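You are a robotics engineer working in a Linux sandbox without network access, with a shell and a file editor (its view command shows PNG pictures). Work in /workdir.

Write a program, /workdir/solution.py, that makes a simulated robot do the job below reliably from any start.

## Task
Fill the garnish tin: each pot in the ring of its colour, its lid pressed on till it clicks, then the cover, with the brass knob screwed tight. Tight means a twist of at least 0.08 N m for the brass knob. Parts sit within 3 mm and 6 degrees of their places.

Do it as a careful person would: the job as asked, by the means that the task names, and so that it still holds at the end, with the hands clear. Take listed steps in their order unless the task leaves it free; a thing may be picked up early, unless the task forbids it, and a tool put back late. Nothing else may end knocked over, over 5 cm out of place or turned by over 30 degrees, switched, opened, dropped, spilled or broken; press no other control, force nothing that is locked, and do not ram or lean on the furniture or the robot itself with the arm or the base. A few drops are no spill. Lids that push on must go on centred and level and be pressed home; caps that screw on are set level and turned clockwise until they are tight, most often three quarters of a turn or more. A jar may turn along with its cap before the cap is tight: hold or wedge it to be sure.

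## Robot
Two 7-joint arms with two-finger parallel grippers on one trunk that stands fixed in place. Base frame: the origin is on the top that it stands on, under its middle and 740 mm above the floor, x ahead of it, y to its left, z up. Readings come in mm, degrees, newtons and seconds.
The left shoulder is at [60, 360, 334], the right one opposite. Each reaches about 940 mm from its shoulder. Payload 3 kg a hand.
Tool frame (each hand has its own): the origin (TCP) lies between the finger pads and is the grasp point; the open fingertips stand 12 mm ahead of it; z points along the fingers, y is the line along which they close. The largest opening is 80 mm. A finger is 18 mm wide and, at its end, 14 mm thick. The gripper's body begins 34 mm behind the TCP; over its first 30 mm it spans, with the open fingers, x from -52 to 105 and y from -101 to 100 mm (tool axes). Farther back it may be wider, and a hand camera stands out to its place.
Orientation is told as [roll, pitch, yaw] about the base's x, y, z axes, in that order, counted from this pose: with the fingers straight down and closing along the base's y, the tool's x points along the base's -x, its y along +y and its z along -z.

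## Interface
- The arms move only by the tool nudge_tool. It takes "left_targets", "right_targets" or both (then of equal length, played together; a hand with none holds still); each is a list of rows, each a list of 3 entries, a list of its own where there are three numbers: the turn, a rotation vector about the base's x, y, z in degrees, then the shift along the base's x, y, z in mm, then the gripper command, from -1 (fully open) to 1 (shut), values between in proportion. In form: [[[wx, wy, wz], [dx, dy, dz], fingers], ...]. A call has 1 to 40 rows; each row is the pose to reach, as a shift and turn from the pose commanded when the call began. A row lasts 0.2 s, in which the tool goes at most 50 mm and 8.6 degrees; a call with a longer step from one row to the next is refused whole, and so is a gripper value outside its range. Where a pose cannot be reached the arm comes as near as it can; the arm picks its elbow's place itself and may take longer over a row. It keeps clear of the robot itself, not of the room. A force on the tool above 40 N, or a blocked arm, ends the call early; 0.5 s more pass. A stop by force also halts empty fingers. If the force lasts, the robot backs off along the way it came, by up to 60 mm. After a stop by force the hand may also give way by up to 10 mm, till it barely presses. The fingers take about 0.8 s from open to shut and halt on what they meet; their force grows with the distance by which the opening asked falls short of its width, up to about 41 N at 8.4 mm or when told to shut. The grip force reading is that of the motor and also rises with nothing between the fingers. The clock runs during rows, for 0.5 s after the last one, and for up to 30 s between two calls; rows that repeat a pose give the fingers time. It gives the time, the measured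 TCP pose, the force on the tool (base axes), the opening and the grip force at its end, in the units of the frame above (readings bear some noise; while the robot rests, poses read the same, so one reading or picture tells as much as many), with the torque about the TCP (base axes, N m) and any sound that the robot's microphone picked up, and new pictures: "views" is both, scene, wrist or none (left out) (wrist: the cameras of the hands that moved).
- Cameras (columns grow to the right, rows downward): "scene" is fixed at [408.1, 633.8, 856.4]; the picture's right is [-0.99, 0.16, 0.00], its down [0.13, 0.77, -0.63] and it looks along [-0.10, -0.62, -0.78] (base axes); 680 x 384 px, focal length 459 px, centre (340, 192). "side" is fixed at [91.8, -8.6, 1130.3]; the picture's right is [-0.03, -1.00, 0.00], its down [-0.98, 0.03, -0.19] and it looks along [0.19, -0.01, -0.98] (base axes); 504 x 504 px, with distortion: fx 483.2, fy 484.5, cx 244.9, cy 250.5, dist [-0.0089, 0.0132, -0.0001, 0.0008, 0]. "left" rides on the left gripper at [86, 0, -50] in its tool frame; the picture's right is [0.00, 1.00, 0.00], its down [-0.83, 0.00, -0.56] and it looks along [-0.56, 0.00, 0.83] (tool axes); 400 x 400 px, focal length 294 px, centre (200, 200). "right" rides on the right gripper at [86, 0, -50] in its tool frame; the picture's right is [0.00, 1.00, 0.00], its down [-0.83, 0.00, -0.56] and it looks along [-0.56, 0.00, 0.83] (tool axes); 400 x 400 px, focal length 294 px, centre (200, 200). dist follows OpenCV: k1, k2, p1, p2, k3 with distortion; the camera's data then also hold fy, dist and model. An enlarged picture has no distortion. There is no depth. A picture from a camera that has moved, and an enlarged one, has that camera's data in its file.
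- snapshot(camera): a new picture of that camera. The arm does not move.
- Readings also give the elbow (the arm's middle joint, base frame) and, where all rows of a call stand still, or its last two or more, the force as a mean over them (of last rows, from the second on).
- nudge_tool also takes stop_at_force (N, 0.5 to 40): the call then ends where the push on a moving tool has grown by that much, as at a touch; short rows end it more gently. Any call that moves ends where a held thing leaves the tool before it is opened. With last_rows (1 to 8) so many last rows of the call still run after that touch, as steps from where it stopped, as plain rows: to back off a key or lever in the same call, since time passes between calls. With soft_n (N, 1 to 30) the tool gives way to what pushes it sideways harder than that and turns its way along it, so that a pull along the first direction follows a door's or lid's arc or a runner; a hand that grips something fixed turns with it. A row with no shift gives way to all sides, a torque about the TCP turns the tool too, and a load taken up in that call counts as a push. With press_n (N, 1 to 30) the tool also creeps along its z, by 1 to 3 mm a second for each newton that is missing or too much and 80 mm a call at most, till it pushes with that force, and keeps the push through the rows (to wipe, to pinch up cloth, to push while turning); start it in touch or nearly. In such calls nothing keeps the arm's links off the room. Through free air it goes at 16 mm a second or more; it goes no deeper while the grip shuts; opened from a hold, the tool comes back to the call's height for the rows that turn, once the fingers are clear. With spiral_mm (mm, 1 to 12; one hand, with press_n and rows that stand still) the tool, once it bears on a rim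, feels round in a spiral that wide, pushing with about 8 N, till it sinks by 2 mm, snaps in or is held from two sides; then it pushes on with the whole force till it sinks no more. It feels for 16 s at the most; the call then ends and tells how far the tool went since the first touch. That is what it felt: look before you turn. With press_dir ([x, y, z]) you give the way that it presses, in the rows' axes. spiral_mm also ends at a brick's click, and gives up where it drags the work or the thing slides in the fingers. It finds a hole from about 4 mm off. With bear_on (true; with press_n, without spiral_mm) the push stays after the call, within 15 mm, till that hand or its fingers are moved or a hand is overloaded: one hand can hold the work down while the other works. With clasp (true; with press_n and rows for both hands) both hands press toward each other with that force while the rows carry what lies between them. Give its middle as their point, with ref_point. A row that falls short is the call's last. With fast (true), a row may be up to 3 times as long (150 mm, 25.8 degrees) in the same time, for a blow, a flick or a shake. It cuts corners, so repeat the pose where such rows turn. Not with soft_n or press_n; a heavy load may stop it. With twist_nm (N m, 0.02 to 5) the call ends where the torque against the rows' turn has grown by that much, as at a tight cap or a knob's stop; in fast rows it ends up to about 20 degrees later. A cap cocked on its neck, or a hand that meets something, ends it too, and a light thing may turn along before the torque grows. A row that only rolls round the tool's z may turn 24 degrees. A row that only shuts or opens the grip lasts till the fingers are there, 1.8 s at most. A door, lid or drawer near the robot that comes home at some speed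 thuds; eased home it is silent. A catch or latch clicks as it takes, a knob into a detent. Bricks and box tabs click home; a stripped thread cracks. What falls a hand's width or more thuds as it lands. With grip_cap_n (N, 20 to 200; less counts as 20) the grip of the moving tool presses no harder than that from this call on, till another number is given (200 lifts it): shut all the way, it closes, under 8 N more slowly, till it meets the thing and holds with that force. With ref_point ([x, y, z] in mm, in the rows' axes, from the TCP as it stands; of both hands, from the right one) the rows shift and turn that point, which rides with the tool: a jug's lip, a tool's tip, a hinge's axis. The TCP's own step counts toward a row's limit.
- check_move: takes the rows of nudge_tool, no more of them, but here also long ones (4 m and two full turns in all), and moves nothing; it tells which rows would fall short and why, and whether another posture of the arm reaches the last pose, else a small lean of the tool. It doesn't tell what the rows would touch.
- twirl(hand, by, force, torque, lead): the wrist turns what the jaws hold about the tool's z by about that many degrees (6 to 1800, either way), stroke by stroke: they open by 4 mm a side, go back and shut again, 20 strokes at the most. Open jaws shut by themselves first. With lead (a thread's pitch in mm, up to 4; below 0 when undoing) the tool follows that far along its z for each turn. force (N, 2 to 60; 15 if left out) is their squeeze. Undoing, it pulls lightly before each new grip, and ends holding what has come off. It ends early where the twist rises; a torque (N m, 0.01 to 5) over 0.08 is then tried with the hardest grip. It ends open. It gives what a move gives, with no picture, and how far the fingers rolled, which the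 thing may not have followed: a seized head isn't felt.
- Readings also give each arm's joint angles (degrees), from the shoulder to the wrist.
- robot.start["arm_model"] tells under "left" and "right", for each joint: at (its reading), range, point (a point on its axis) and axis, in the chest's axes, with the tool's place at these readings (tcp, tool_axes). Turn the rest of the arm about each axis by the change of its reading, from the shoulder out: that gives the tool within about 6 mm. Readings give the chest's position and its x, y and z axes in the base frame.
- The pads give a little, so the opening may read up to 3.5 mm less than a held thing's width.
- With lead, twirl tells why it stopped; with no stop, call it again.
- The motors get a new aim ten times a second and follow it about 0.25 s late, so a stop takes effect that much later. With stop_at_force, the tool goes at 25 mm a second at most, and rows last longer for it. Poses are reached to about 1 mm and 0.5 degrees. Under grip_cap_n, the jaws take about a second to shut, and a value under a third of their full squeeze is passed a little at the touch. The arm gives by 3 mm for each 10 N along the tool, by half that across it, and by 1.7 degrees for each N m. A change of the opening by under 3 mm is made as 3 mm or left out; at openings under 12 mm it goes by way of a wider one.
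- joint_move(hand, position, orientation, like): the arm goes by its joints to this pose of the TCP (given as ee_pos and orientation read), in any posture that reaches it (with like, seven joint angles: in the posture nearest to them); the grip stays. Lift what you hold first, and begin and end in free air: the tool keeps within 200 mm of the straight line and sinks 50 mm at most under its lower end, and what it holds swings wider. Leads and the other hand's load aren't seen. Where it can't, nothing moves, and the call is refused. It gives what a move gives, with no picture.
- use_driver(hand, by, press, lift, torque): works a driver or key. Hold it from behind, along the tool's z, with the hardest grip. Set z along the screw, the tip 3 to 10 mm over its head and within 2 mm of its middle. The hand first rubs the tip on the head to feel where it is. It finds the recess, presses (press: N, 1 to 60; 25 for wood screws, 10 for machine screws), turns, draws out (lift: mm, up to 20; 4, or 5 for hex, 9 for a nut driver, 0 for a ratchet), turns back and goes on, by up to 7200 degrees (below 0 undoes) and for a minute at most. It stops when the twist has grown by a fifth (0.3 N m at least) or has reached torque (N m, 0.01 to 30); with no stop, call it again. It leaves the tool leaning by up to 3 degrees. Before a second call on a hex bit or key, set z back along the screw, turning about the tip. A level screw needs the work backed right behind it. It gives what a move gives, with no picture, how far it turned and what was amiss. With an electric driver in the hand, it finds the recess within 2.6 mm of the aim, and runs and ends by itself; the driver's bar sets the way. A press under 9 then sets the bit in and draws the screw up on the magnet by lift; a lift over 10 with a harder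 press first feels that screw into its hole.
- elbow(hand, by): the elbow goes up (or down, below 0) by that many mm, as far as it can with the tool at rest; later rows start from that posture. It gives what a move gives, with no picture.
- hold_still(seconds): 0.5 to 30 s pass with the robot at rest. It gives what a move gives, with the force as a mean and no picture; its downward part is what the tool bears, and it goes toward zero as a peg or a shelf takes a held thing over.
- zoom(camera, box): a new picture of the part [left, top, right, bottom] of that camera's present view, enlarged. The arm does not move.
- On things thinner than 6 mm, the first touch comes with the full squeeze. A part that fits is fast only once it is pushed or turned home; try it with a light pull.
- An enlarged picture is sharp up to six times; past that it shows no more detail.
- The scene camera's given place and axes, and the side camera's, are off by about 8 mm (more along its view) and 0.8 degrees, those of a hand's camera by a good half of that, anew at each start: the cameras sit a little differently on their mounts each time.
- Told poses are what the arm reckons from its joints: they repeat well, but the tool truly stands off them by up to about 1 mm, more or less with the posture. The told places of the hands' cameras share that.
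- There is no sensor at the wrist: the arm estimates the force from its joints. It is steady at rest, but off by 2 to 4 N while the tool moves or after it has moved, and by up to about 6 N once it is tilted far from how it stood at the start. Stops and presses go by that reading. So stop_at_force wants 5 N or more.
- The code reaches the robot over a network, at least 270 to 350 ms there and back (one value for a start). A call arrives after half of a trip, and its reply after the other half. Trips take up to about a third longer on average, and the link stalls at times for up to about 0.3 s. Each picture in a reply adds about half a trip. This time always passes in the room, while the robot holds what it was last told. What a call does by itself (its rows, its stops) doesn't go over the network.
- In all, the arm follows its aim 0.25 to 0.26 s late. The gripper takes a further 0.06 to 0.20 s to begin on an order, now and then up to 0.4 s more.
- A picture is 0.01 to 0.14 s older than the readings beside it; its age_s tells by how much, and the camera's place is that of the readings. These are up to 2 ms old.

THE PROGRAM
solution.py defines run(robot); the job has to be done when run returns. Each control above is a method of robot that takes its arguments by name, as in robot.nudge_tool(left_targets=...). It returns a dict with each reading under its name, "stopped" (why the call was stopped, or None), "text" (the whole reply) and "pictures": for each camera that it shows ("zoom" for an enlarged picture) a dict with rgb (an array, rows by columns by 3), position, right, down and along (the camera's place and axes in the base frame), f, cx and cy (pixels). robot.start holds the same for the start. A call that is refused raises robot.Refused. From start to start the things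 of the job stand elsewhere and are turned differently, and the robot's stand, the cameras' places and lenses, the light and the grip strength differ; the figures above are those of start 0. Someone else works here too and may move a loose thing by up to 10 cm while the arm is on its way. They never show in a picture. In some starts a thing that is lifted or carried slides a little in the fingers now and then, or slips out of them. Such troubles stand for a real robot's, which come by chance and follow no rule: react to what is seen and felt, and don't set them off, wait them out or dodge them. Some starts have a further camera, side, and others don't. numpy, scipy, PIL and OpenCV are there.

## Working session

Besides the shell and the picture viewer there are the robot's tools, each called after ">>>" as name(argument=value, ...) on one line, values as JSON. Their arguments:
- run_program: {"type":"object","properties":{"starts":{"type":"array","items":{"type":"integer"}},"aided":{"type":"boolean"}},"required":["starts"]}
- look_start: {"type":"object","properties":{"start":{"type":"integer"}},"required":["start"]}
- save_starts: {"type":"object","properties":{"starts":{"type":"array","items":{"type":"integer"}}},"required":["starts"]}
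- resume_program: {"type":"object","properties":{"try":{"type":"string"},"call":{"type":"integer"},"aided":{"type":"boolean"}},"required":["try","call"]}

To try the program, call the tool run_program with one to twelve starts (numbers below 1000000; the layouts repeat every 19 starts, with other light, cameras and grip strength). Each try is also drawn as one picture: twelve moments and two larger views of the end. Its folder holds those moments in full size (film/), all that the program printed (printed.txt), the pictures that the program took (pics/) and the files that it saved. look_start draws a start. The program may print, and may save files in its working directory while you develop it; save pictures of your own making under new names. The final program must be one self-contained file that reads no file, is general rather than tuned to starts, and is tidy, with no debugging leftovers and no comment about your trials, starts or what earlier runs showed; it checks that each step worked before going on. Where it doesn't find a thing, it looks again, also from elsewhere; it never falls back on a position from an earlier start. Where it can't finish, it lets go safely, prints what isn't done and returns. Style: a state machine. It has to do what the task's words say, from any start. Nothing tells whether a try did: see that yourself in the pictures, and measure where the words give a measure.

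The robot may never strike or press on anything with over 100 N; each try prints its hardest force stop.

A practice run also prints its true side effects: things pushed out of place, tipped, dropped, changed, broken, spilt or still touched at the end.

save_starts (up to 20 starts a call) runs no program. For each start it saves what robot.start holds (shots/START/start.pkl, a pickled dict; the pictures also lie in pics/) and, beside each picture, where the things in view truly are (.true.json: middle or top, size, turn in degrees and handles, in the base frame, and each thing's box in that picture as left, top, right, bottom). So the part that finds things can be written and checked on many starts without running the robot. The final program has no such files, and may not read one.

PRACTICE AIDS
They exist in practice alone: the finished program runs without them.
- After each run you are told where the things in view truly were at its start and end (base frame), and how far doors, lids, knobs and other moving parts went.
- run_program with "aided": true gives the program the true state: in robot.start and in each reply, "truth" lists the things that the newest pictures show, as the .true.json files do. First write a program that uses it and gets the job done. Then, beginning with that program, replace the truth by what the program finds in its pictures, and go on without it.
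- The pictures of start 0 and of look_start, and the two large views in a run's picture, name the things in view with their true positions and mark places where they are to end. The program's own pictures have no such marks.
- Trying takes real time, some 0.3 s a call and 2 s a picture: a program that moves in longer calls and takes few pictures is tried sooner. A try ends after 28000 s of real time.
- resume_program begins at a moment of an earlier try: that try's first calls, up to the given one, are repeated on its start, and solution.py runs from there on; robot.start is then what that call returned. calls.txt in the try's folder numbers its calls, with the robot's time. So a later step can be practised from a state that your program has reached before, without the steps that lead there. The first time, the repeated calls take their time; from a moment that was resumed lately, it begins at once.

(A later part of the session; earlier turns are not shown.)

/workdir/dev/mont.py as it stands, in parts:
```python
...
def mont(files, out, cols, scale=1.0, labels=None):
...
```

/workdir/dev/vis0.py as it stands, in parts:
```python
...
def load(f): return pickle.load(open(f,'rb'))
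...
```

```bash
cd /workdir; cat dev/mont.py; ls runs/002_start0 runs/003_start0 runs/004_start0 runs/005_start0; python3 - <<'E'
import pickle,numpy as np,json,glob
for s in range(19):
    T={}
    for f in glob.glob(f'shots/{s}/pics/*.true.json'):
        for t in json.load(open(f))['things']:
            T[(t['name'],tuple(t['centre']))]=t
    d=pickle.load(open(f'shots/{s}/start.pkl','rb'))
    print(s,list(d['pictures']),d['left_ee_pos'],d['right_ee_pos'])
    print('  ',[(k[0][:4],int(k[1][0]),int(k[1][1])) for k in T if 'lid' not in k[0]])
    print('   lids',[(int(k[1][0]),int(k[1][1])) for k in T if 'lid' in k[0]])
E
```

```text
import sys, cv2, numpy as np
def mont(files, out, cols, scale=1.0, labels=None):
    ims=[cv2.imread(f) if isinstance(f,str) else f for f in files]
    ims=[cv2.resize(i,None,fx=scale,fy=scale,interpolation=cv2.INTER_CUBIC if scale>1 else cv2.INTER_AREA) for i in ims]
    h=max(i.shape[0] for i in ims); w=max(i.shape[1] for i in ims)
    rows=(len(ims)+cols-1)//cols
    M=np.zeros((rows*h,cols*w,3),np.uint8)
    for k,i in enumerate(ims):
        r,c=divmod(k,cols); M[r*h:r*h+i.shape[0],c*w:c*w+i.shape[1]]=i
        lab = labels[k] if labels else (files[k].replace('pics/','')[-24:] if isinstance(files[k],str) else str(k))
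        cv2.putText(M,str(lab),(c*w+3,r*h+14),0,0.45,(0,255,255),1)
    cv2.imwrite(out,M)
if __name__=='__main__':
    mont(sys.argv[4:],sys.argv[1],int(sys.argv[2]),float(sys.argv[3]))
runs/002_start0:
calls.txt
card.pkl
card.png
card1.pkl
card1.png
card2.pkl
card2.png
card3.pkl
card3.png
card4.pkl
card4.png
cover.pkl
cover.png
cover1.pkl
cover1.png
film
film.png
knob.pkl
knob.png
knob1.pkl
knob1.png
lid.pkl
lid.png
lid1.pkl
lid1.png
pics
pot.pkl
pot.png
pot1.pkl
pot1.png
printed.txt
solution.py
tin.pkl
tin.png
tin1.pkl
tin1.png
tin2.pkl
tin2.png

runs/003_start0:
cal0.pkl
cal0.png
cal1.pkl
cal1.png
cal2.pkl
cal2.png
cal3.pkl
cal3.png
cal4.pkl
cal4.png
cal5.pkl
cal5.png
cal6.pkl
cal6.png
cal7.pkl
cal7.png
cal8.pkl
cal8.png
cal9.pkl
cal9.png
calls.txt
calz0.pkl
calz0.png
calz1.pkl
calz1.png
calz2.pkl
calz2.png
calz3.pkl
calz3.png
calz4.pkl
calz4.png
calz5.pkl
calz5.png
calz6.pkl
calz6.png
calz7.pkl
calz7.png
calz8.pkl
calz8.png
calz9.pkl
calz9.png
film
film.png
half.pkl
half.png
handscene.pkl
handscene.png
handscene2.pkl
handscene2.png
handscene3.pkl
handscene3.png
pics
polescene.pkl
polescene.png
printed.txt
read0.pkl
read1.pkl
read2.pkl
read3.pkl
read4.pkl
read5.pkl
read6.pkl
read7.pkl
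read8.pkl
read9.pkl
shut.pkl
shut.png
solution.py

runs/004_start0:
cal0.pkl
cal0.png
cal1.pkl
cal1.png
cal2.pkl
cal2.png
cal3.pkl
cal3.png
calls.txt
calz0.pkl
calz0.png
calz1.pkl
calz1.png
calz2.pkl
calz2.png
calz3.pkl
calz3.png
film
film.png
knob0.pkl
knob0.png
knob1.pkl
knob1.png
knob2.pkl
knob2.png
knobz0.pkl
knobz0.png
knobz1.pkl
knobz1.png
knobz2.pkl
knobz2.png
lid0.pkl
lid0.png
lid1.pkl
lid1.png
lid2.pkl
lid2.png
lid3.pkl
lid3.png
lid4.pkl
lid4.png
lid5.pkl
lid5.png
lid6.pkl
lid6.png
lid7.pkl
lid7.png
lid8.pkl
lid8.png
lid9.pkl
lid9.png
lidz0.pkl
lidz0.png
lidz9.pkl
lidz9.png
pics
pot0.pkl
pot0.png
pot1.pkl
pot1.png
pot2.pkl
pot2.png
pot3.pkl
pot3.png
pot4.pkl
pot4.png
pot5.pkl
pot5.png
pot6.pkl
pot6.png
pot7.pkl
pot7.png
pot8.pkl
pot8.png
printed.txt
solution.py

runs/005_start0:
calls.txt
cov0.pkl
cov0.png
cov1.pkl
cov1.png
cov2.pkl
cov2.png
cov3.pkl
cov3.png
cov4.pkl
cov4.png
cov5.pkl
cov5.png
cov6.pkl
cov6.png
covs.pkl
covs.png
film
film.png
kn0.pkl
kn0.png
kn1.pkl
kn1.png
kn2.pkl
kn2.png
kn3.pkl
kn3.png
kn4.pkl
kn4.png
kn5.pkl
kn5.png
kn6.pkl
kn6.png
kns.pkl
kns.png
pics
printed.txt
solution.py
tw0.pkl
tw0.png
tw1.pkl
tw1.png
tw2.pkl
tw2.png
0 ['scene', 'right', 'left', 'side'] [557.2, 53.4, 306.2] [694.4, -360.1, 306.6]
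   [('garn', 370, -24), ('cand', 200, -331), ('pist', 180, -202), ('coco', 593, -320), ('rais', 426, -200), ('cash', 399, -459), ('almo', 291, -342), ('rose', 71, -230), ('tin ', 416, 239)]
   lids [(222, 328), (256, 141), (97, 184), (197, 36), (149, -71), (327, -190), (245, -426)]
1 ['scene', 'right', 'left', 'side'] [576.3, 379.7, 259.0] [610.2, -157.9, 341.8]
   [('garn', 354, 90), ('cand', 191, -280), ('pist', 500, -278), ('coco', 454, -83), ('rais', 565, -179), ('cash', 430, -172), ('almo', 314, -254), ('rose', 276, -325), ('tin ', 403, 325)]
   lids [(154, 239), (175, 118), (224, 452), (246, 328), (258, -73), (116, -46), (120, -167)]
2 ['scene', 'right', 'left', 'side'] [546.6, -40.6, 346.2] [356.5, -534.2, 303.4]
   [('garn', 391, -226), ('cand', 109, -476), ('pist', 611, -508), ('coco', 392, -658), ('rais', 344, -533), ('cash', 490, -518), ('almo', 304, -441), ('rose', 395, -444), ('tin ', 395, 46)]
   lids [(140, 43), (204, -76), (146, -185), (219, -433), (38, -161), (487, -417), (256, -559)]
3 ['scene', 'right', 'left', 'side'] [553.6, 84.1, 295.4] [515.5, -435.4, 317.2]
   [('garn', 338, 85), ('cand', 43, -146), ('pist', 471, -233), ('coco', 299, -317), ('rais', 458, -136), ('cash', 556, -324), ('almo', 609, -221), ('rose', 465, -331), ('tin ', 346, 367)]
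   lids [(189, 279), (187, 426), (103, 102), (348, -236), (378, -152), (112, -62), (214, -171)]
4 ['scene', 'right', 'left', 'side'] [552.8, 86.7, 246.2] [501.8, -446.8, 282.3]
   [('garn', 413, -28), ('cand', 229, 62), ('pist', 387, -468), ('coco', 451, -280), ('rais', 622, -331), ('cash', 438, -371), ('almo', 251, -247), ('rose', 394, -194), ('tin ', 403, 206)]
   lids [(40, 185), (211, 148), (119, 100), (141, -8), (200, -112), (67, -197), (150, -254)]
5 ['scene', 'right', 'left', 'side'] [552.9, -86.5, 351.2] [357.9, -554.3, 346.0]
   [('garn', 411, -112), ('cand', 228, -117), ('pist', 267, -371), ('coco', 314, -288), ('rais', 474, -366), ('cash', 448, -458), ('almo', 224, -455), ('rose', 585, -466), ('tin ', 348, 167)]
   lids [(116, 186), (172, 64), (235, -37), (101, -138), (134, -52), (215, -288), (338, -497)]
6 ['scene', 'right', 'left', 'side'] [534.7, 187.0, 287.1] [606.6, -318.9, 302.2]
   [('garn', 379, 61), ('cand', 266, -92), ('pist', 570, -163), ('coco', 379, -109), ('rais', 460, -93), ('cash', 371, -200), ('almo', 459, -245), ('rose', 243, -332), ('tin ', 416, 368)]
   lids [(211, 225), (221, 318), (142, -37), (228, 141), (139, -125), (115, -212), (234, -198)]
7 ['scene', 'right', 'left', 'side'] [535.2, 83.1, 337.2] [470.8, -479.5, 279.2]
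   [('garn', 382, -7), ('cand', 217, -336), ('pist', 475, -351), ('coco', 335, -219), ('rais', 474, -250), ('cash', 567, -281), ('almo', 233, -244), ('rose', 289, -393), ('tin ', 346, 233)]
   lids [(177, 295), (189, 172), (210, 78), (133, -88), (1, -215), (154, -187), (385, -409)]
8 ['scene', 'right', 'left', 'side'] [614.1, 137.0, 295.1] [521.3, -285.7, 339.4]
   [('garn', 388, 63), ('cand', 410, -284), ('pist', 270, -362), ('coco', 484, -130), ('rais', 584, -223), ('cash', 434, -392), ('almo', 531, -321), ('rose', 223, -232), ('tin ', 420, 329)]
   lids [(254, 397), (214, 10), (167, 190), (122, -75), (253, 297), (233, -112), (77, -194)]
9 ['scene', 'right', 'left', 'side'] [560.9, 60.2, 267.6] [401.4, -327.0, 269.9]
   [('garn', 392, -25), ('cand', 209, -337), ('pist', 449, -368), ('coco', 647, -273), ('rais', 334, -347), ('cash', 486, -237), ('almo', 401, -470), ('rose', 340, -238), ('tin ', 389, 268)]
   lids [(85, 196), (207, 240), (210, 91), (110, 47), (229, -243), (156, -66), (95, -169)]
10 ['scene', 'right', 'left', 'side'] [596.4, -24.3, 316.8] [404.5, -484.7, 275.6]
   [('garn', 408, -33), ('cand', 536, -395), ('pist', 226, -351), ('coco', 467, -213), ('rais', 278, -196), ('cash', 468, -296), ('almo', 360, -310), ('rose', 115, -231), ('tin ', 405, 264)]
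   lids [(173, 63), (245, 162), (86, 170), (101, -145), (162, -27), (219, -108), (193, -202)]
11 ['scene', 'right', 'left', 'side'] [670.1, 47.5, 245.2] [434.4, -352.4, 332.5]
   [('garn', 411, -39), ('cand', 648, -287), ('pist', 392, -332), ('coco', 395, -234), ('rais', 511, -293), ('cash', 372, -445), ('almo', 485, -198), ('rose', 303, -213), ('tin ', 363, 258)]
   lids [(183, 249), (126, 148), (220, 75), (230, -103), (104, -81), (186, -229), (263, -371)]
12 ['scene', 'right', 'left', 'side'] [589.8, 299.1, 274.9] [563.5, -148.7, 245.3]
   [('garn', 338, 87), ('cand', 307, -88), ('pist', 378, -66), ('coco', 161, 74), ('rais', 502, -180), ('cash', 268, -374), ('almo', 304, -274), ('rose', 261, -176), ('tin ', 416, 372)]
   lids [(234, 330), (190, 247), (192, 473), (120, -1), (101, 217), (235, -78), (84, -193)]
13 ['scene', 'right', 'left', 'side'] [532.4, 173.7, 349.3] [492.4, -243.9, 323.3]
   [('garn', 366, 55), ('cand', 587, -335), ('pist', 199, -92), ('coco', 371, -94), ('rais', 636, -195), ('cash', 366, -176), ('almo', 350, -356), ('rose', 458, -121), ('tin ', 391, 359)]
   lids [(212, 331), (236, 224), (72, 210), (187, 92), (74, -77), (216, -186), (238, -308)]
14 ['scene', 'right', 'left', 'side'] [558.0, 47.6, 306.2] [373.6, -420.5, 306.4]
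   [('garn', 408, -16), ('cand', 95, -28), ('pist', 282, -372), ('coco', 372, -196), ('rais', 538, -276), ('cash', 383, -341), ('almo', 559, -380), ('rose', 402, -443), ('tin ', 342, 270)]
   lids [(56, 96), (208, 79), (147, 261), (234, -50), (150, -155), (248, -178), (234, -274)]
15 ['scene', 'right', 'left', 'side'] [468.7, 277.6, 333.2] [550.8, -163.2, 273.4]
   [('garn', 384, 93), ('cand', 350, -95), ('pist', 233, -318), ('coco', 246, -188), ('rais', 466, -155), ('cash', 541, -240), ('almo', 324, -174), ('rose', 429, -332), ('tin ', 380, 322)]
   lids [(219, 385), (124, 55), (219, 273), (50, 213), (223, 93), (158, -75), (44, -187)]
16 ['scene', 'right', 'left', 'side'] [554.4, 46.8, 321.4] [463.4, -376.3, 272.0]
   [('garn', 372, -30), ('cand', 567, -393), ('pist', 501, -181), ('coco', 422, -236), ('rais', 449, -372), ('cash', 221, -310), ('almo', 147, -217), ('rose', 334, -282), ('tin ', 409, 244)]
   lids [(215, 297), (73, 225), (85, -93), (248, 121), (204, -69), (162, 55), (237, -400)]
17 ['scene', 'right', 'left', 'side'] [600.6, 80.5, 268.5] [694.3, -359.6, 267.6]
   [('garn', 399, -47), ('cand', 166, -249), ('pist', 183, -394), ('coco', 475, -209), ('rais', 494, -283), ('cash', 538, -374), ('almo', 619, -365), ('rose', 370, -286), ('tin ', 420, 194)]
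   lids [(221, 282), (125, 1), (125, -134), (260, 137), (236, -151), (287, -302), (438, -389)]
18 ['scene', 'right', 'left', 'side'] [628.3, 171.9, 245.1] [438.6, -324.2, 324.0]
   [('garn', 404, -38), ('cand', 292, -219), ('pist', 631, -327), ('coco', 475, -202), ('rais', 300, -381), ('cash', 363, -238), ('almo', 469, -284), ('rose', 193, -166), ('tin ', 419, 215)]
   lids [(251, 214), (77, 86), (231, 11), (101, 223), (12, -178), (100, -106), (406, -367)]
```

View /workdir/start0/pics/000_side.png

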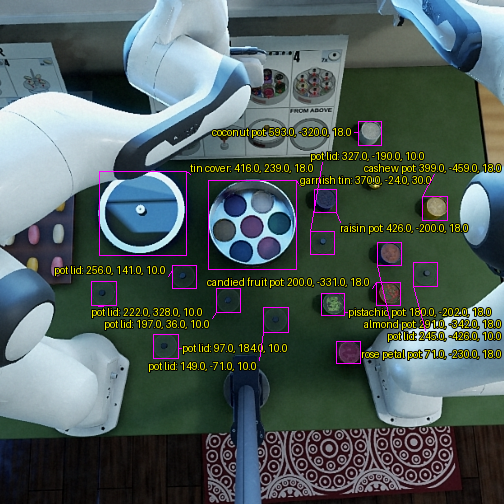

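View /workdir/start0/pics/000_scene.png

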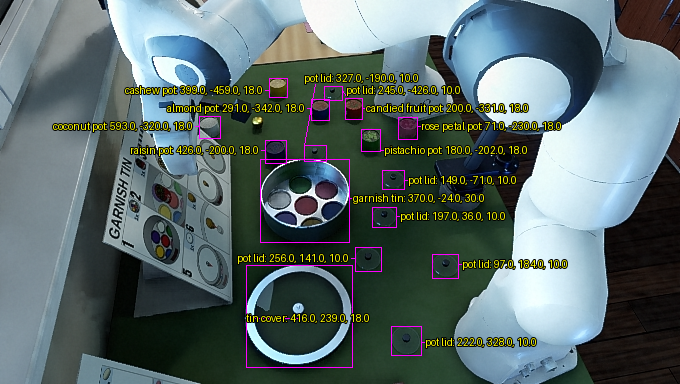

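```bash
cd /workdir; python3 dev/mont.py view/a.png 5 0.9 runs/004_start0/pot{0,1,2,3,4}.png runs/004_start0/lid{0,1,2,3,4,5,6,7,8,9}.png; python3 dev/mont.py view/b.png 4 1 runs/002_start0/{card,card1,card2,card3,card4,tin,tin1,cover,knob,knob1,pot1,lid1}.png; cat runs/004_start0/solution.py | sed -n '/def run/,$p'
```

```text
def run(robot):
    b=B(robot); h='right'
    def tr(n): print([ (t['name'],t['centre'],t['tilt'],t['foot_top_z']) for t in b.last.get('truth',[]) if n in t['name']])
    b.go('left',[500,360,300],[0,0,0])
    b.go(h,[420,-200,220],[0,0,0])
    T=np.array([370,-24,0.]); k=0
    for yaw,z,back in [(0,150,20),(80,150,20),(160,150,20),(80,230,60)]:
        d=np.array([np.cos(np.radians(yaw)),np.sin(np.radians(yaw)),0])
        b.go(h,T-d*back+[0,0,z],[0,0,yaw],hold=2)
        p=b.snap(h,'cal%d'%k); b.zoomat(h,p,T,110,'calz%d'%k); k+=1
    b.go(h,[450,-325,150],[0,0,0])
    for k,(pos,yaw,tilt) in enumerate([([470,-325,50],0,0),([470,-355,50],70,-25),([500,-325,80],0,20)]):
        b.go(h,pos,tl(yaw,tilt),hold=2); p=b.snap(h,'knob%d'%k); b.zoomat(h,p,[474,-325,10],60,'knobz%d'%k)
    b.go(h,[426,-200,100],[0,0,0])
    b.go(h,[426,-200,70],[0,0,36],hold=2); p=b.snap(h,'pot0')
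    b.go(h,[426,-200,30],[0,0,36],hold=2); p=b.snap(h,'pot1')
    b.go(h,[426,-200,30],[0,0,36],g=1,hold=6,grip_cap_n=20); p=b.snap(h,'pot2')
    b.go(h,[426,-200,120],[0,0,36]); p=b.snap(h,'pot3'); tr('raisin')
    a=np.radians(35.8); c=np.array([369.5+66*np.cos(a),-24+66*np.sin(a),0])
    b.go(h,c+[0,0,120],[0,0,36]); p=b.snap(h,'pot4')
    b.go(h,c+[0,0,46],[0,0,36],hold=2); p=b.snap(h,'pot5'); tr('raisin')
    b.go(h,c+[0,0,26],[0,0,36],step=1.5,stop_at_force=6); p=b.snap(h,'pot6'); tr('raisin')
    b.go(h,b.pose(h)[0],[0,0,36],g=-0.35,hold=4); p=b.snap(h,'pot7'); tr('raisin')
    b.go(h,c+[0,0,110],[0,0,36]); p=b.snap(h,'pot8'); tr('raisin')
    L=np.array([327,-190,0.])
    b.go(h,L+[0,0,110],[0,0,90],g=0)
    b.go(h,L+[0,0,50],[0,0,90],hold=2);  p=b.snap(h,'lid0'); b.zoomat(h,p,L+[0,0,10],90,'lidz0')
    b.go(h,L+[0,0,22],[0,0,90],hold=2,step=10);  p=b.snap(h,'lid1')
    b.go(h,L+[0,0,10],[0,0,90],step=1,stop_at_force=5);  p=b.snap(h,'lid2')
    b.go(h,b.pose(h)[0]+[0,0,1.5],[0,0,90])
    b.go(h,b.pose(h)[0],[0,0,90],g=1,hold=6,grip_cap_n=200);  p=b.snap(h,'lid3')
    b.go(h,L+[0,0,120],[0,0,90]);  p=b.snap(h,'lid4'); tr('lid')
    b.go(h,c+[0,0,120],[0,0,36]);  p=b.snap(h,'lid5')
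    b.go(h,c+[0,0,70],[0,0,36],hold=2);  p=b.snap(h,'lid6'); tr('lid')
    b.go(h,c+[0,0,45],[0,0,36],step=1,stop_at_force=5);  p=b.snap(h,'lid7'); tr('lid')
    for i in range(8):
        r=b.go(h,b.pose(h)[0],[0,0,36],hold=6,press_n=5+3*i); print(r.keys()-robot.start.keys())
    p=b.snap(h,'lid8'); tr('lid')
    b.go(h,b.pose(h)[0],[0,0,36],g=0.3,hold=4)
    b.go(h,c+[0,0,100],[0,0,36]); p=b.snap(h,'lid9'); b.zoomat(h,p,c+[0,0,40],100,'lidz9'); tr('lid'); tr('raisin'); tr('tin')
```

View /workdir/view/a.png

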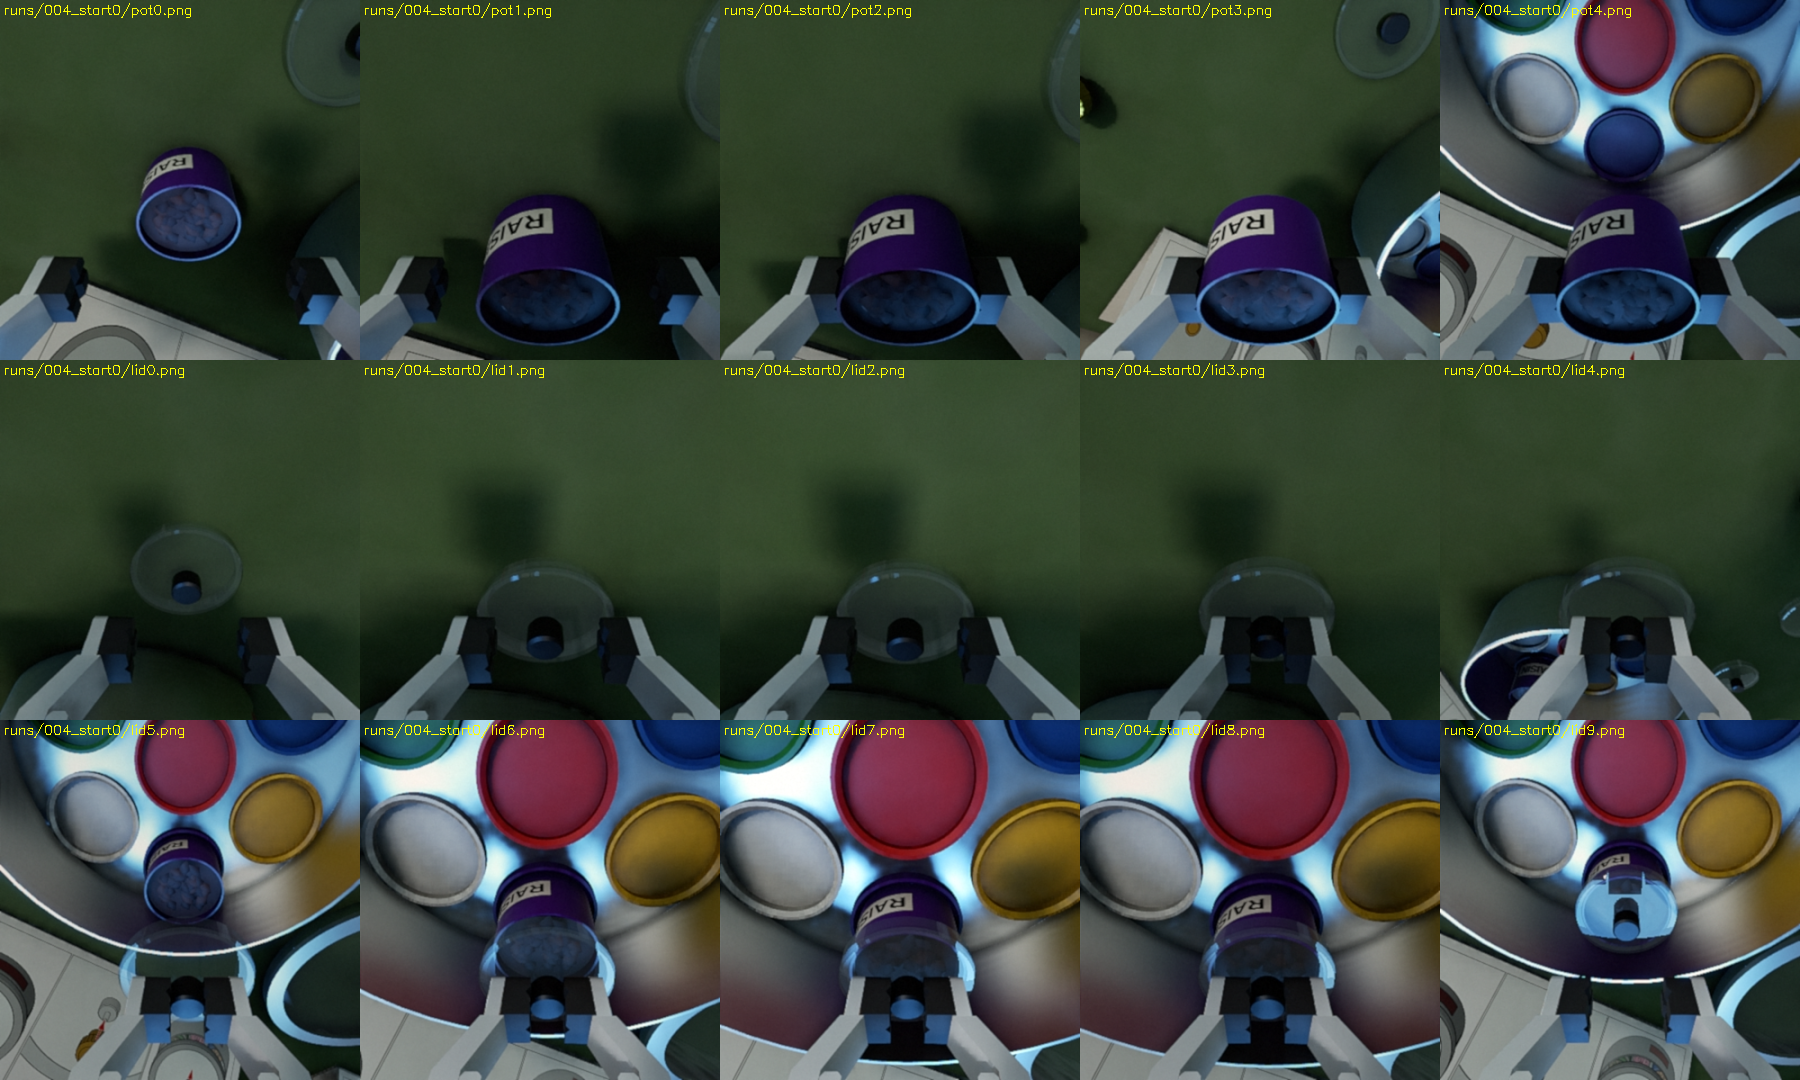

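View /workdir/view/b.png

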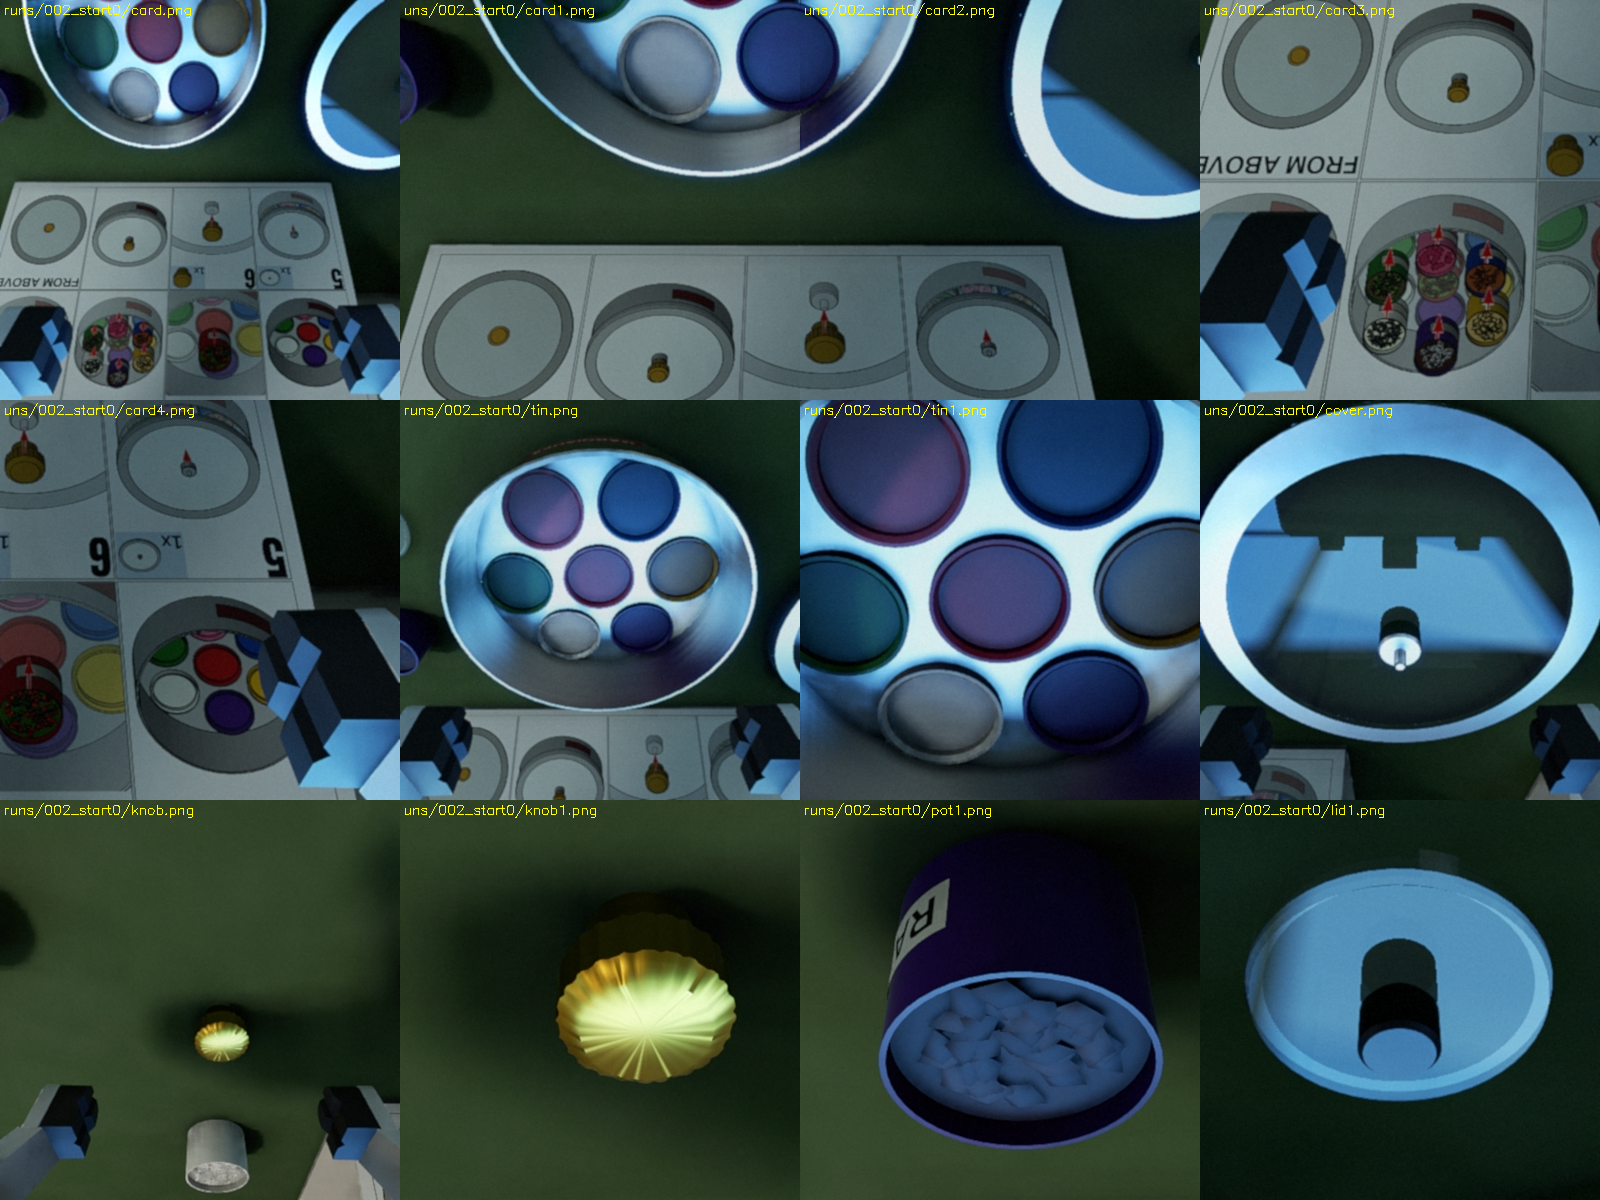

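```bash
cd /workdir; python3 - <<'E'
import pickle,numpy as np
for s in range(19):
    d=pickle.load(open(f'shots/{s}/start.pkl','rb'))
    am=d['arm_model']
    if s==0: print(d.keys()); print(am['left']); print({k:(v if k!='rgb' else v.shape) for k,v in d['pictures']['left'].items()})
    print(s,[ (c,round(p['f']),p['rgb'].shape[:2],'D' if 'dist' in p else '') for c,p in d['pictures'].items()], np.round(d['pictures']['scene']['position']), d['chest position'])
E
head -c 2500 runs/007_start0/printed.txt; sed -n '/def run/,$p' runs/007_start0/solution.py
```

```text
dict_keys(['stopped', 'text', 'clock', 'left_ee_pos', 'left_orientation', 'left_ft_force', 'left_moment', 'left_opening', 'left_finger_force', 'left_joint angles', 'left_elbow', 'right_ee_pos', 'right_orientation', 'right_ft_force', 'right_moment', 'right_opening', 'right_finger_force', 'right_joint angles', 'right_elbow', 'chest position', 'chest axes', 'pictures', 'arm_model'])
{'at': [25.65, 7.62, 6.27, 112.82, -1.01, 59.68, 32.23], 'range': [[-164.0, 164.0], [-99.0, 99.0], [-164.0, 164.0], [6.0, 174.0], [-164.0, 164.0], [-33.0, 179.0], [-209.0, 119.0]], 'point': [[60.0, 360.0, 0.0], [60.0, 360.0, 0.0], [97.8, 341.9, 313.2], [167.1, 298.6, 302.4], [483.0, 100.2, 179.3], [483.0, 100.2, 179.3], [557.3, 53.2, 72.2]], 'axis': [[0.0, 0.0, -1.0], [0.4328, 0.9015, 0.0], [-0.1195, 0.0574, -0.9912], [0.5277, 0.8493, -0.0145], [-0.7288, 0.4615, 0.5058], [0.5354, 0.8446, 0.0008], [0.0005, -0.0012, 1.0]], 'slides': [False, False, False, False, False, False, False], 'tcp': [557.2, 53.4, -27.8], 'tool_axes': [[-1.0, 0.0024, 0.0005], [0.0024, 1.0, 0.0012], [-0.0005, 0.0012, -1.0]]}
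{'position': array([471.3,  53.3, 357.3]), 'right': array([0.0033, 1.    , 0.0012]), 'down': array([ 0.8276, -0.0034,  0.5612]), 'along': array([ 5.612e-01, -8.000e-04, -8.276e-01]), 'f': 294.0, 'cx': 200.0, 'cy': 200.0, 'age_s': 0.116, 'rgb': (400, 400, 3)}
0 [('scene', 459, (384, 680), ''), ('right', 294, (400, 400), ''), ('left', 294, (400, 400), ''), ('side', 483, (504, 504), 'D')] [408. 634. 856.] [0.0, -0.0, 333.9]
1 [('scene', 393, (384, 680), ''), ('right', 294, (400, 400), ''), ('left', 294, (400, 400), ''), ('side', 516, (504, 504), 'D')] [ 453. -650.  744.] [-0.3, 0.3, 334.1]
2 [('scene', 385, (384, 680), ''), ('right', 294, (400, 400), ''), ('left', 294, (400, 400), ''), ('side', 445, (504, 504), 'D')] [  1. 231. 923.] [0.1, 0.2, 333.9]
3 [('scene', 467, (384, 680), ''), ('right', 294, (400, 400), ''), ('left', 294, (400, 400), ''), ('side', 680, (504, 504), 'D')] [328. 683. 883.] [0.2, 0.2, 334.1]
4 [('scene', 334, (384, 680), ''), ('right', 294, (400, 400), ''), ('left', 294, (400, 400), ''), ('side', 406, (504, 504), 'D')] [ 770. -225.  977.] [0.2, 0.2, 334.1]
5 [('scene', 391, (384, 680), ''), ('right', 294, (400, 400), ''), ('left', 294, (400, 400), ''), ('side', 638, (504, 504), 'D')] [-284.  372.  853.] [-0.3, -0.1, 334.0]
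6 [('scene', 461, (384, 680), ''), ('right', 294, (400, 400), ''), ('left', 294, (400, 400), ''), ('side', 529, (504, 504), 'D')] [325. 884. 642.] [0.1, 0.1, 334.0]
7 [('scene', 465, (384, 680), ''), ('right', 294, (400, 400), ''), ('left', 294, (400, 400), ''), ('side', 414, (504, 504), 'D')] [452. 572. 827.] [-0.1, -0.1, 334.0]
8 [('scene', 432, (384, 680), ''), ('right', 294, (400, 400), ''), ('left', 294, (400, 400), ''), ('side', 503, (504, 504), 'D')] [364. 767. 736.] [-0.0, 0.1, 334.0]
9 [('scene', 316, (384, 680), ''), ('right', 294, (400, 400), ''), ('left', 294, (400, 400), ''), ('side', 399, (504, 504), 'D')] [ 756. -337.  947.] [0.1, -0.0, 334.1]
10 [('scene', 528, (384, 680), ''), ('right', 294, (400, 400), ''), ('left', 294, (400, 400), ''), ('side', 478, (504, 504), 'D')] [ 373. 1006.  955.] [-0.2, -0.1, 334.0]
11 [('scene', 402, (384, 680), ''), ('right', 294, (400, 400), ''), ('left', 294, (400, 400), ''), ('side', 680, (504, 504), 'D')] [ 373. -770.  765.] [0.1, 0.1, 333.9]
12 [('scene', 401, (384, 680), ''), ('right', 294, (400, 400), ''), ('left', 294, (400, 400), ''), ('side', 519, (504, 504), 'D')] [ 629. -437.  901.] [-0.1, -0.2, 334.1]
13 [('scene', 452, (384, 680), ''), ('right', 294, (400, 400), ''), ('left', 294, (400, 400), ''), ('side', 506, (504, 504), 'D')] [ 201. -792.  690.] [0.1, -0.0, 334.0]
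14 [('scene', 453, (384, 680), ''), ('right', 294, (400, 400), ''), ('left', 294, (400, 400), ''), ('side', 630, (504, 504), 'D')] [-271.  363.  955.] [0.1, 0.1, 334.1]
15 [('scene', 471, (384, 680), ''), ('right', 294, (400, 400), ''), ('left', 294, (400, 400), ''), ('side', 680, (504, 504), 'D')] [192. 856. 667.] [-0.1, -0.2, 334.0]
16 [('scene', 496, (384, 680), ''), ('right', 294, (400, 400), ''), ('left', 294, (400, 400), ''), ('side', 680, (504, 504), 'D')] [492. 650. 807.] [-0.1, 0.1, 334.0]
17 [('scene', 436, (384, 680), ''), ('right', 294, (400, 400), ''), ('left', 294, (400, 400), ''), ('side', 680, (504, 504), 'D')] [ 478. -880.  764.] [0.2, -0.1, 333.9]
18 [('scene', 528, (384, 680), ''), ('right', 294, (400, 400), ''), ('left', 294, (400, 400), ''), ('side', 680, (504, 504), 'D')] [574. 729. 671.] [-0.1, -0.1, 334.0]
left t 3.8 [374.5, 734.1, 331.7] [-0.2, 0.0, 0.0] F [-0.1, 0.2, -0.4] M [-0.05, 0.15, -0.04] op 80.1 0.0 q [-48.0, -9.8, -1.9, 129.8, -0.2, 60.1, -49.8] None []
   wanted [-50 -10   0 130   0  60 -50] [373.8 734.  332. ] 1.8
right t 6.2 [477.8, -286.1, 211.5] [0.0, -0.1, 0.0] F [1.1, -0.9, -0.4] M [0.19, 0.05, -0.03] op 80.1 0.1 q [5.9, -10.1, 4.3, 150.1, 1.1, 39.9, 9.3] None []
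   wanted [ 10 -10   0 150   0  40  10] [ 478.  -286.3  211.4] 1.15
right t 7.7 [477.9, -290.3, 207.5] [-0.4, 0.6, -4.1] F [-0.3, -0.2, 0.4] M [0.12, -0.11, 0.01] op 80.1 0.1 q [-9.8, -9.9, 19.8, 149.8, 4.8, 40.3, 10.1] None []
   wanted [-10 -10  20 150   5  40  10] [ 477.5 -290.3  207.1] 0.82
right t 10.4 [484.2, -420.0, 223.7] [3.1, -1.8, -11.6] F [1.5, 2.0, -0.4] M [-0.11, 0.19, -0.02] op 80.1 0.2 q [27.7, -14.5, -37.5, 150.0, -9.0, 40.0, 9.2] None []
   wanted [ 30 -15 -40 150 -10  40  10] [ 484.2 -420.2  223.6] 1.26
right t 12.4 [455.6, -360.2, 212.9] [0.1, -0.2, -0.2] F [1.5, 0.4, 1.0] M [0.13, 0.03, -0.01] op 80.1 0.0 q [-0.3, -15.2, 0.3, 155.1, 0.2, 39.8, 0.0] None []
   wanted [  0 -15   0 155   0  40   0] [ 455.9 -360.   212.5] 0.95
(109, -476) -180 row 1, 2 (row 1: the arm would meet the robot's body; short by 231.0 mm and 109.0 degrees; no clear posture reaches the last pose from here) 0.4
(109, -476) -135 row 1, 2 (row 1: the arm would meet the robot's body; short by 230.0 mm and 82.0 degrees; no clear posture reaches the last pose from here) 0.3
(109, -476) -90 row 1, 2 (row 1: the arm would meet the robot's body; short by 230.0 mm and 54.0 degrees; no clear posture reaches the last pose from here) 0.3
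(109, -476) -45 row 1, 2 (row 1: the arm would meet the robot's body; short by 237.0 mm and 28.0 degrees; no clear posture reaches the last pose from here) 0.2
(109, -476) 0 row 1, 2 (row 1: the arm would meet the robot's body; short by 237.0 mm and 0.0 degrees; no clear posture reaches the last pose from here) 0.3
(109, -476) 45 row 1, 2 (row 1: the arm would meet the robot's body; short by 237.0 mm and 29.0 degrees; no clear posture reaches the last pose from here) 0.3
(109, -476) 90 row 1, 2 (row 1: the arm would meet the robot's body; short by 237.0 mm and 56.0 degrees; no clear posture reaches the last pose from here; it does with the tool turned by [21.0, 21.0, 0.0] degrees about the base axes) 0.3
(109, -476) 135 row 1, 2 (row 1: the arm would meet the robot's body; short by 237.0 mm and 84.0 degrees; no clear posture reaches the last pose from here; it does witdef run(robot):
    b=B(robot)
    def jm(h,q):
        Rs,P=frames(h,np.array(q,float)); t=time.time()
        try: r=b.do(h,'joint_move',hand=h,position=P[6].tolist(),orientation=R2rpy(Rs[6]).tolist(),like=list(map(float,q)))
        except robot.Refused as e: print('refused',e)
        print('   wanted',np.round(q,1),P[6].round(1),round(time.time()-t,2))
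    def chk(h,path):
        p0,Ra=b.cmd[h]; rows=[]
        for p,R in path:
            rows.append([Rot.from_matrix(R@Ra.T).as_rotvec(degrees=True).tolist(),(np.array(p)-p0).tolist(),-1])
        t=time.time(); r=robot.check_move(**{h+'_targets':rows}); return r['text'].replace(h+' hand would fall short: ','').replace(' (1 is at the shoulder)','')+' %.1f'%(time.time()-t)
    jm('left',[-50,-10,0,130,0,60,-50])
    jm('right',[10,-10,0,150,0,40,10])
    jm('right',[-10,-10,20,150,5,40,10])
    jm('right',[30,-15,-40,150,-10,40,10])
    jm('right',[0,-15,0,155,0,40,0])
    for xy in [(109,-476),(183,-394),(200,-331),(219,-433),(291,-342)]:
        for yaw in range(-180,180,45):
            print(xy,yaw,chk('right',[((*xy,110),tl(yaw)),((*xy,30),tl(yaw))]))
    for xy,yaw in [((200,-331),180),((219,-433),150),((109,-476),120)]:
        Q=ik('right',np.array([*xy,110.]),tl(yaw)); m=np.minimum(Q-LO,HI-Q).min(1); print(len(Q))
        for q in Q[np.argsort(-m)[[0,6]]]:
            jm('right',q); print(chk('right',[((*xy,30),tl(yaw))]))
        b.snap('scene','s%d'%xy[0])
        jm('right',[0,-15,0,155,0,40,0])
    jm('right',[-60,-10,0,130,0,60,-60])
    jm('left',[30,-10,10,140,0,50,40])
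    for xy in [(71,-230),(1,-215),(12,-178),(43,-146),(95,-28),(200,-331),(183,-394)]:
        for yaw in range(-180,180,45):
            print(xy,yaw,chk('left',[((300,-100,130),tl(yaw/2)),((*xy,110),tl(yaw)),((*xy,30),tl(yaw))]))
```

```bash
cd /workdir; python3 - <<'E'
import cv2,numpy as np,sys
sys.path.insert(0,'dev')
from mont import mont
ims=[]
for s in [13,11,9,2,17,12]:
    im=cv2.imread(f'shots/{s}/pics/000_scene.png'); im=(255*(im/255)**.7).astype(np.uint8); ims.append(im)
for s in [13,11,2]:
    im=cv2.imread(f'shots/{s}/pics/000_side.png'); im=(255*(im/255)**.7).astype(np.uint8); ims.append(im[:384])
mont(ims,'view/a.png',3,0.95)
E
```

```text
(no output)
```

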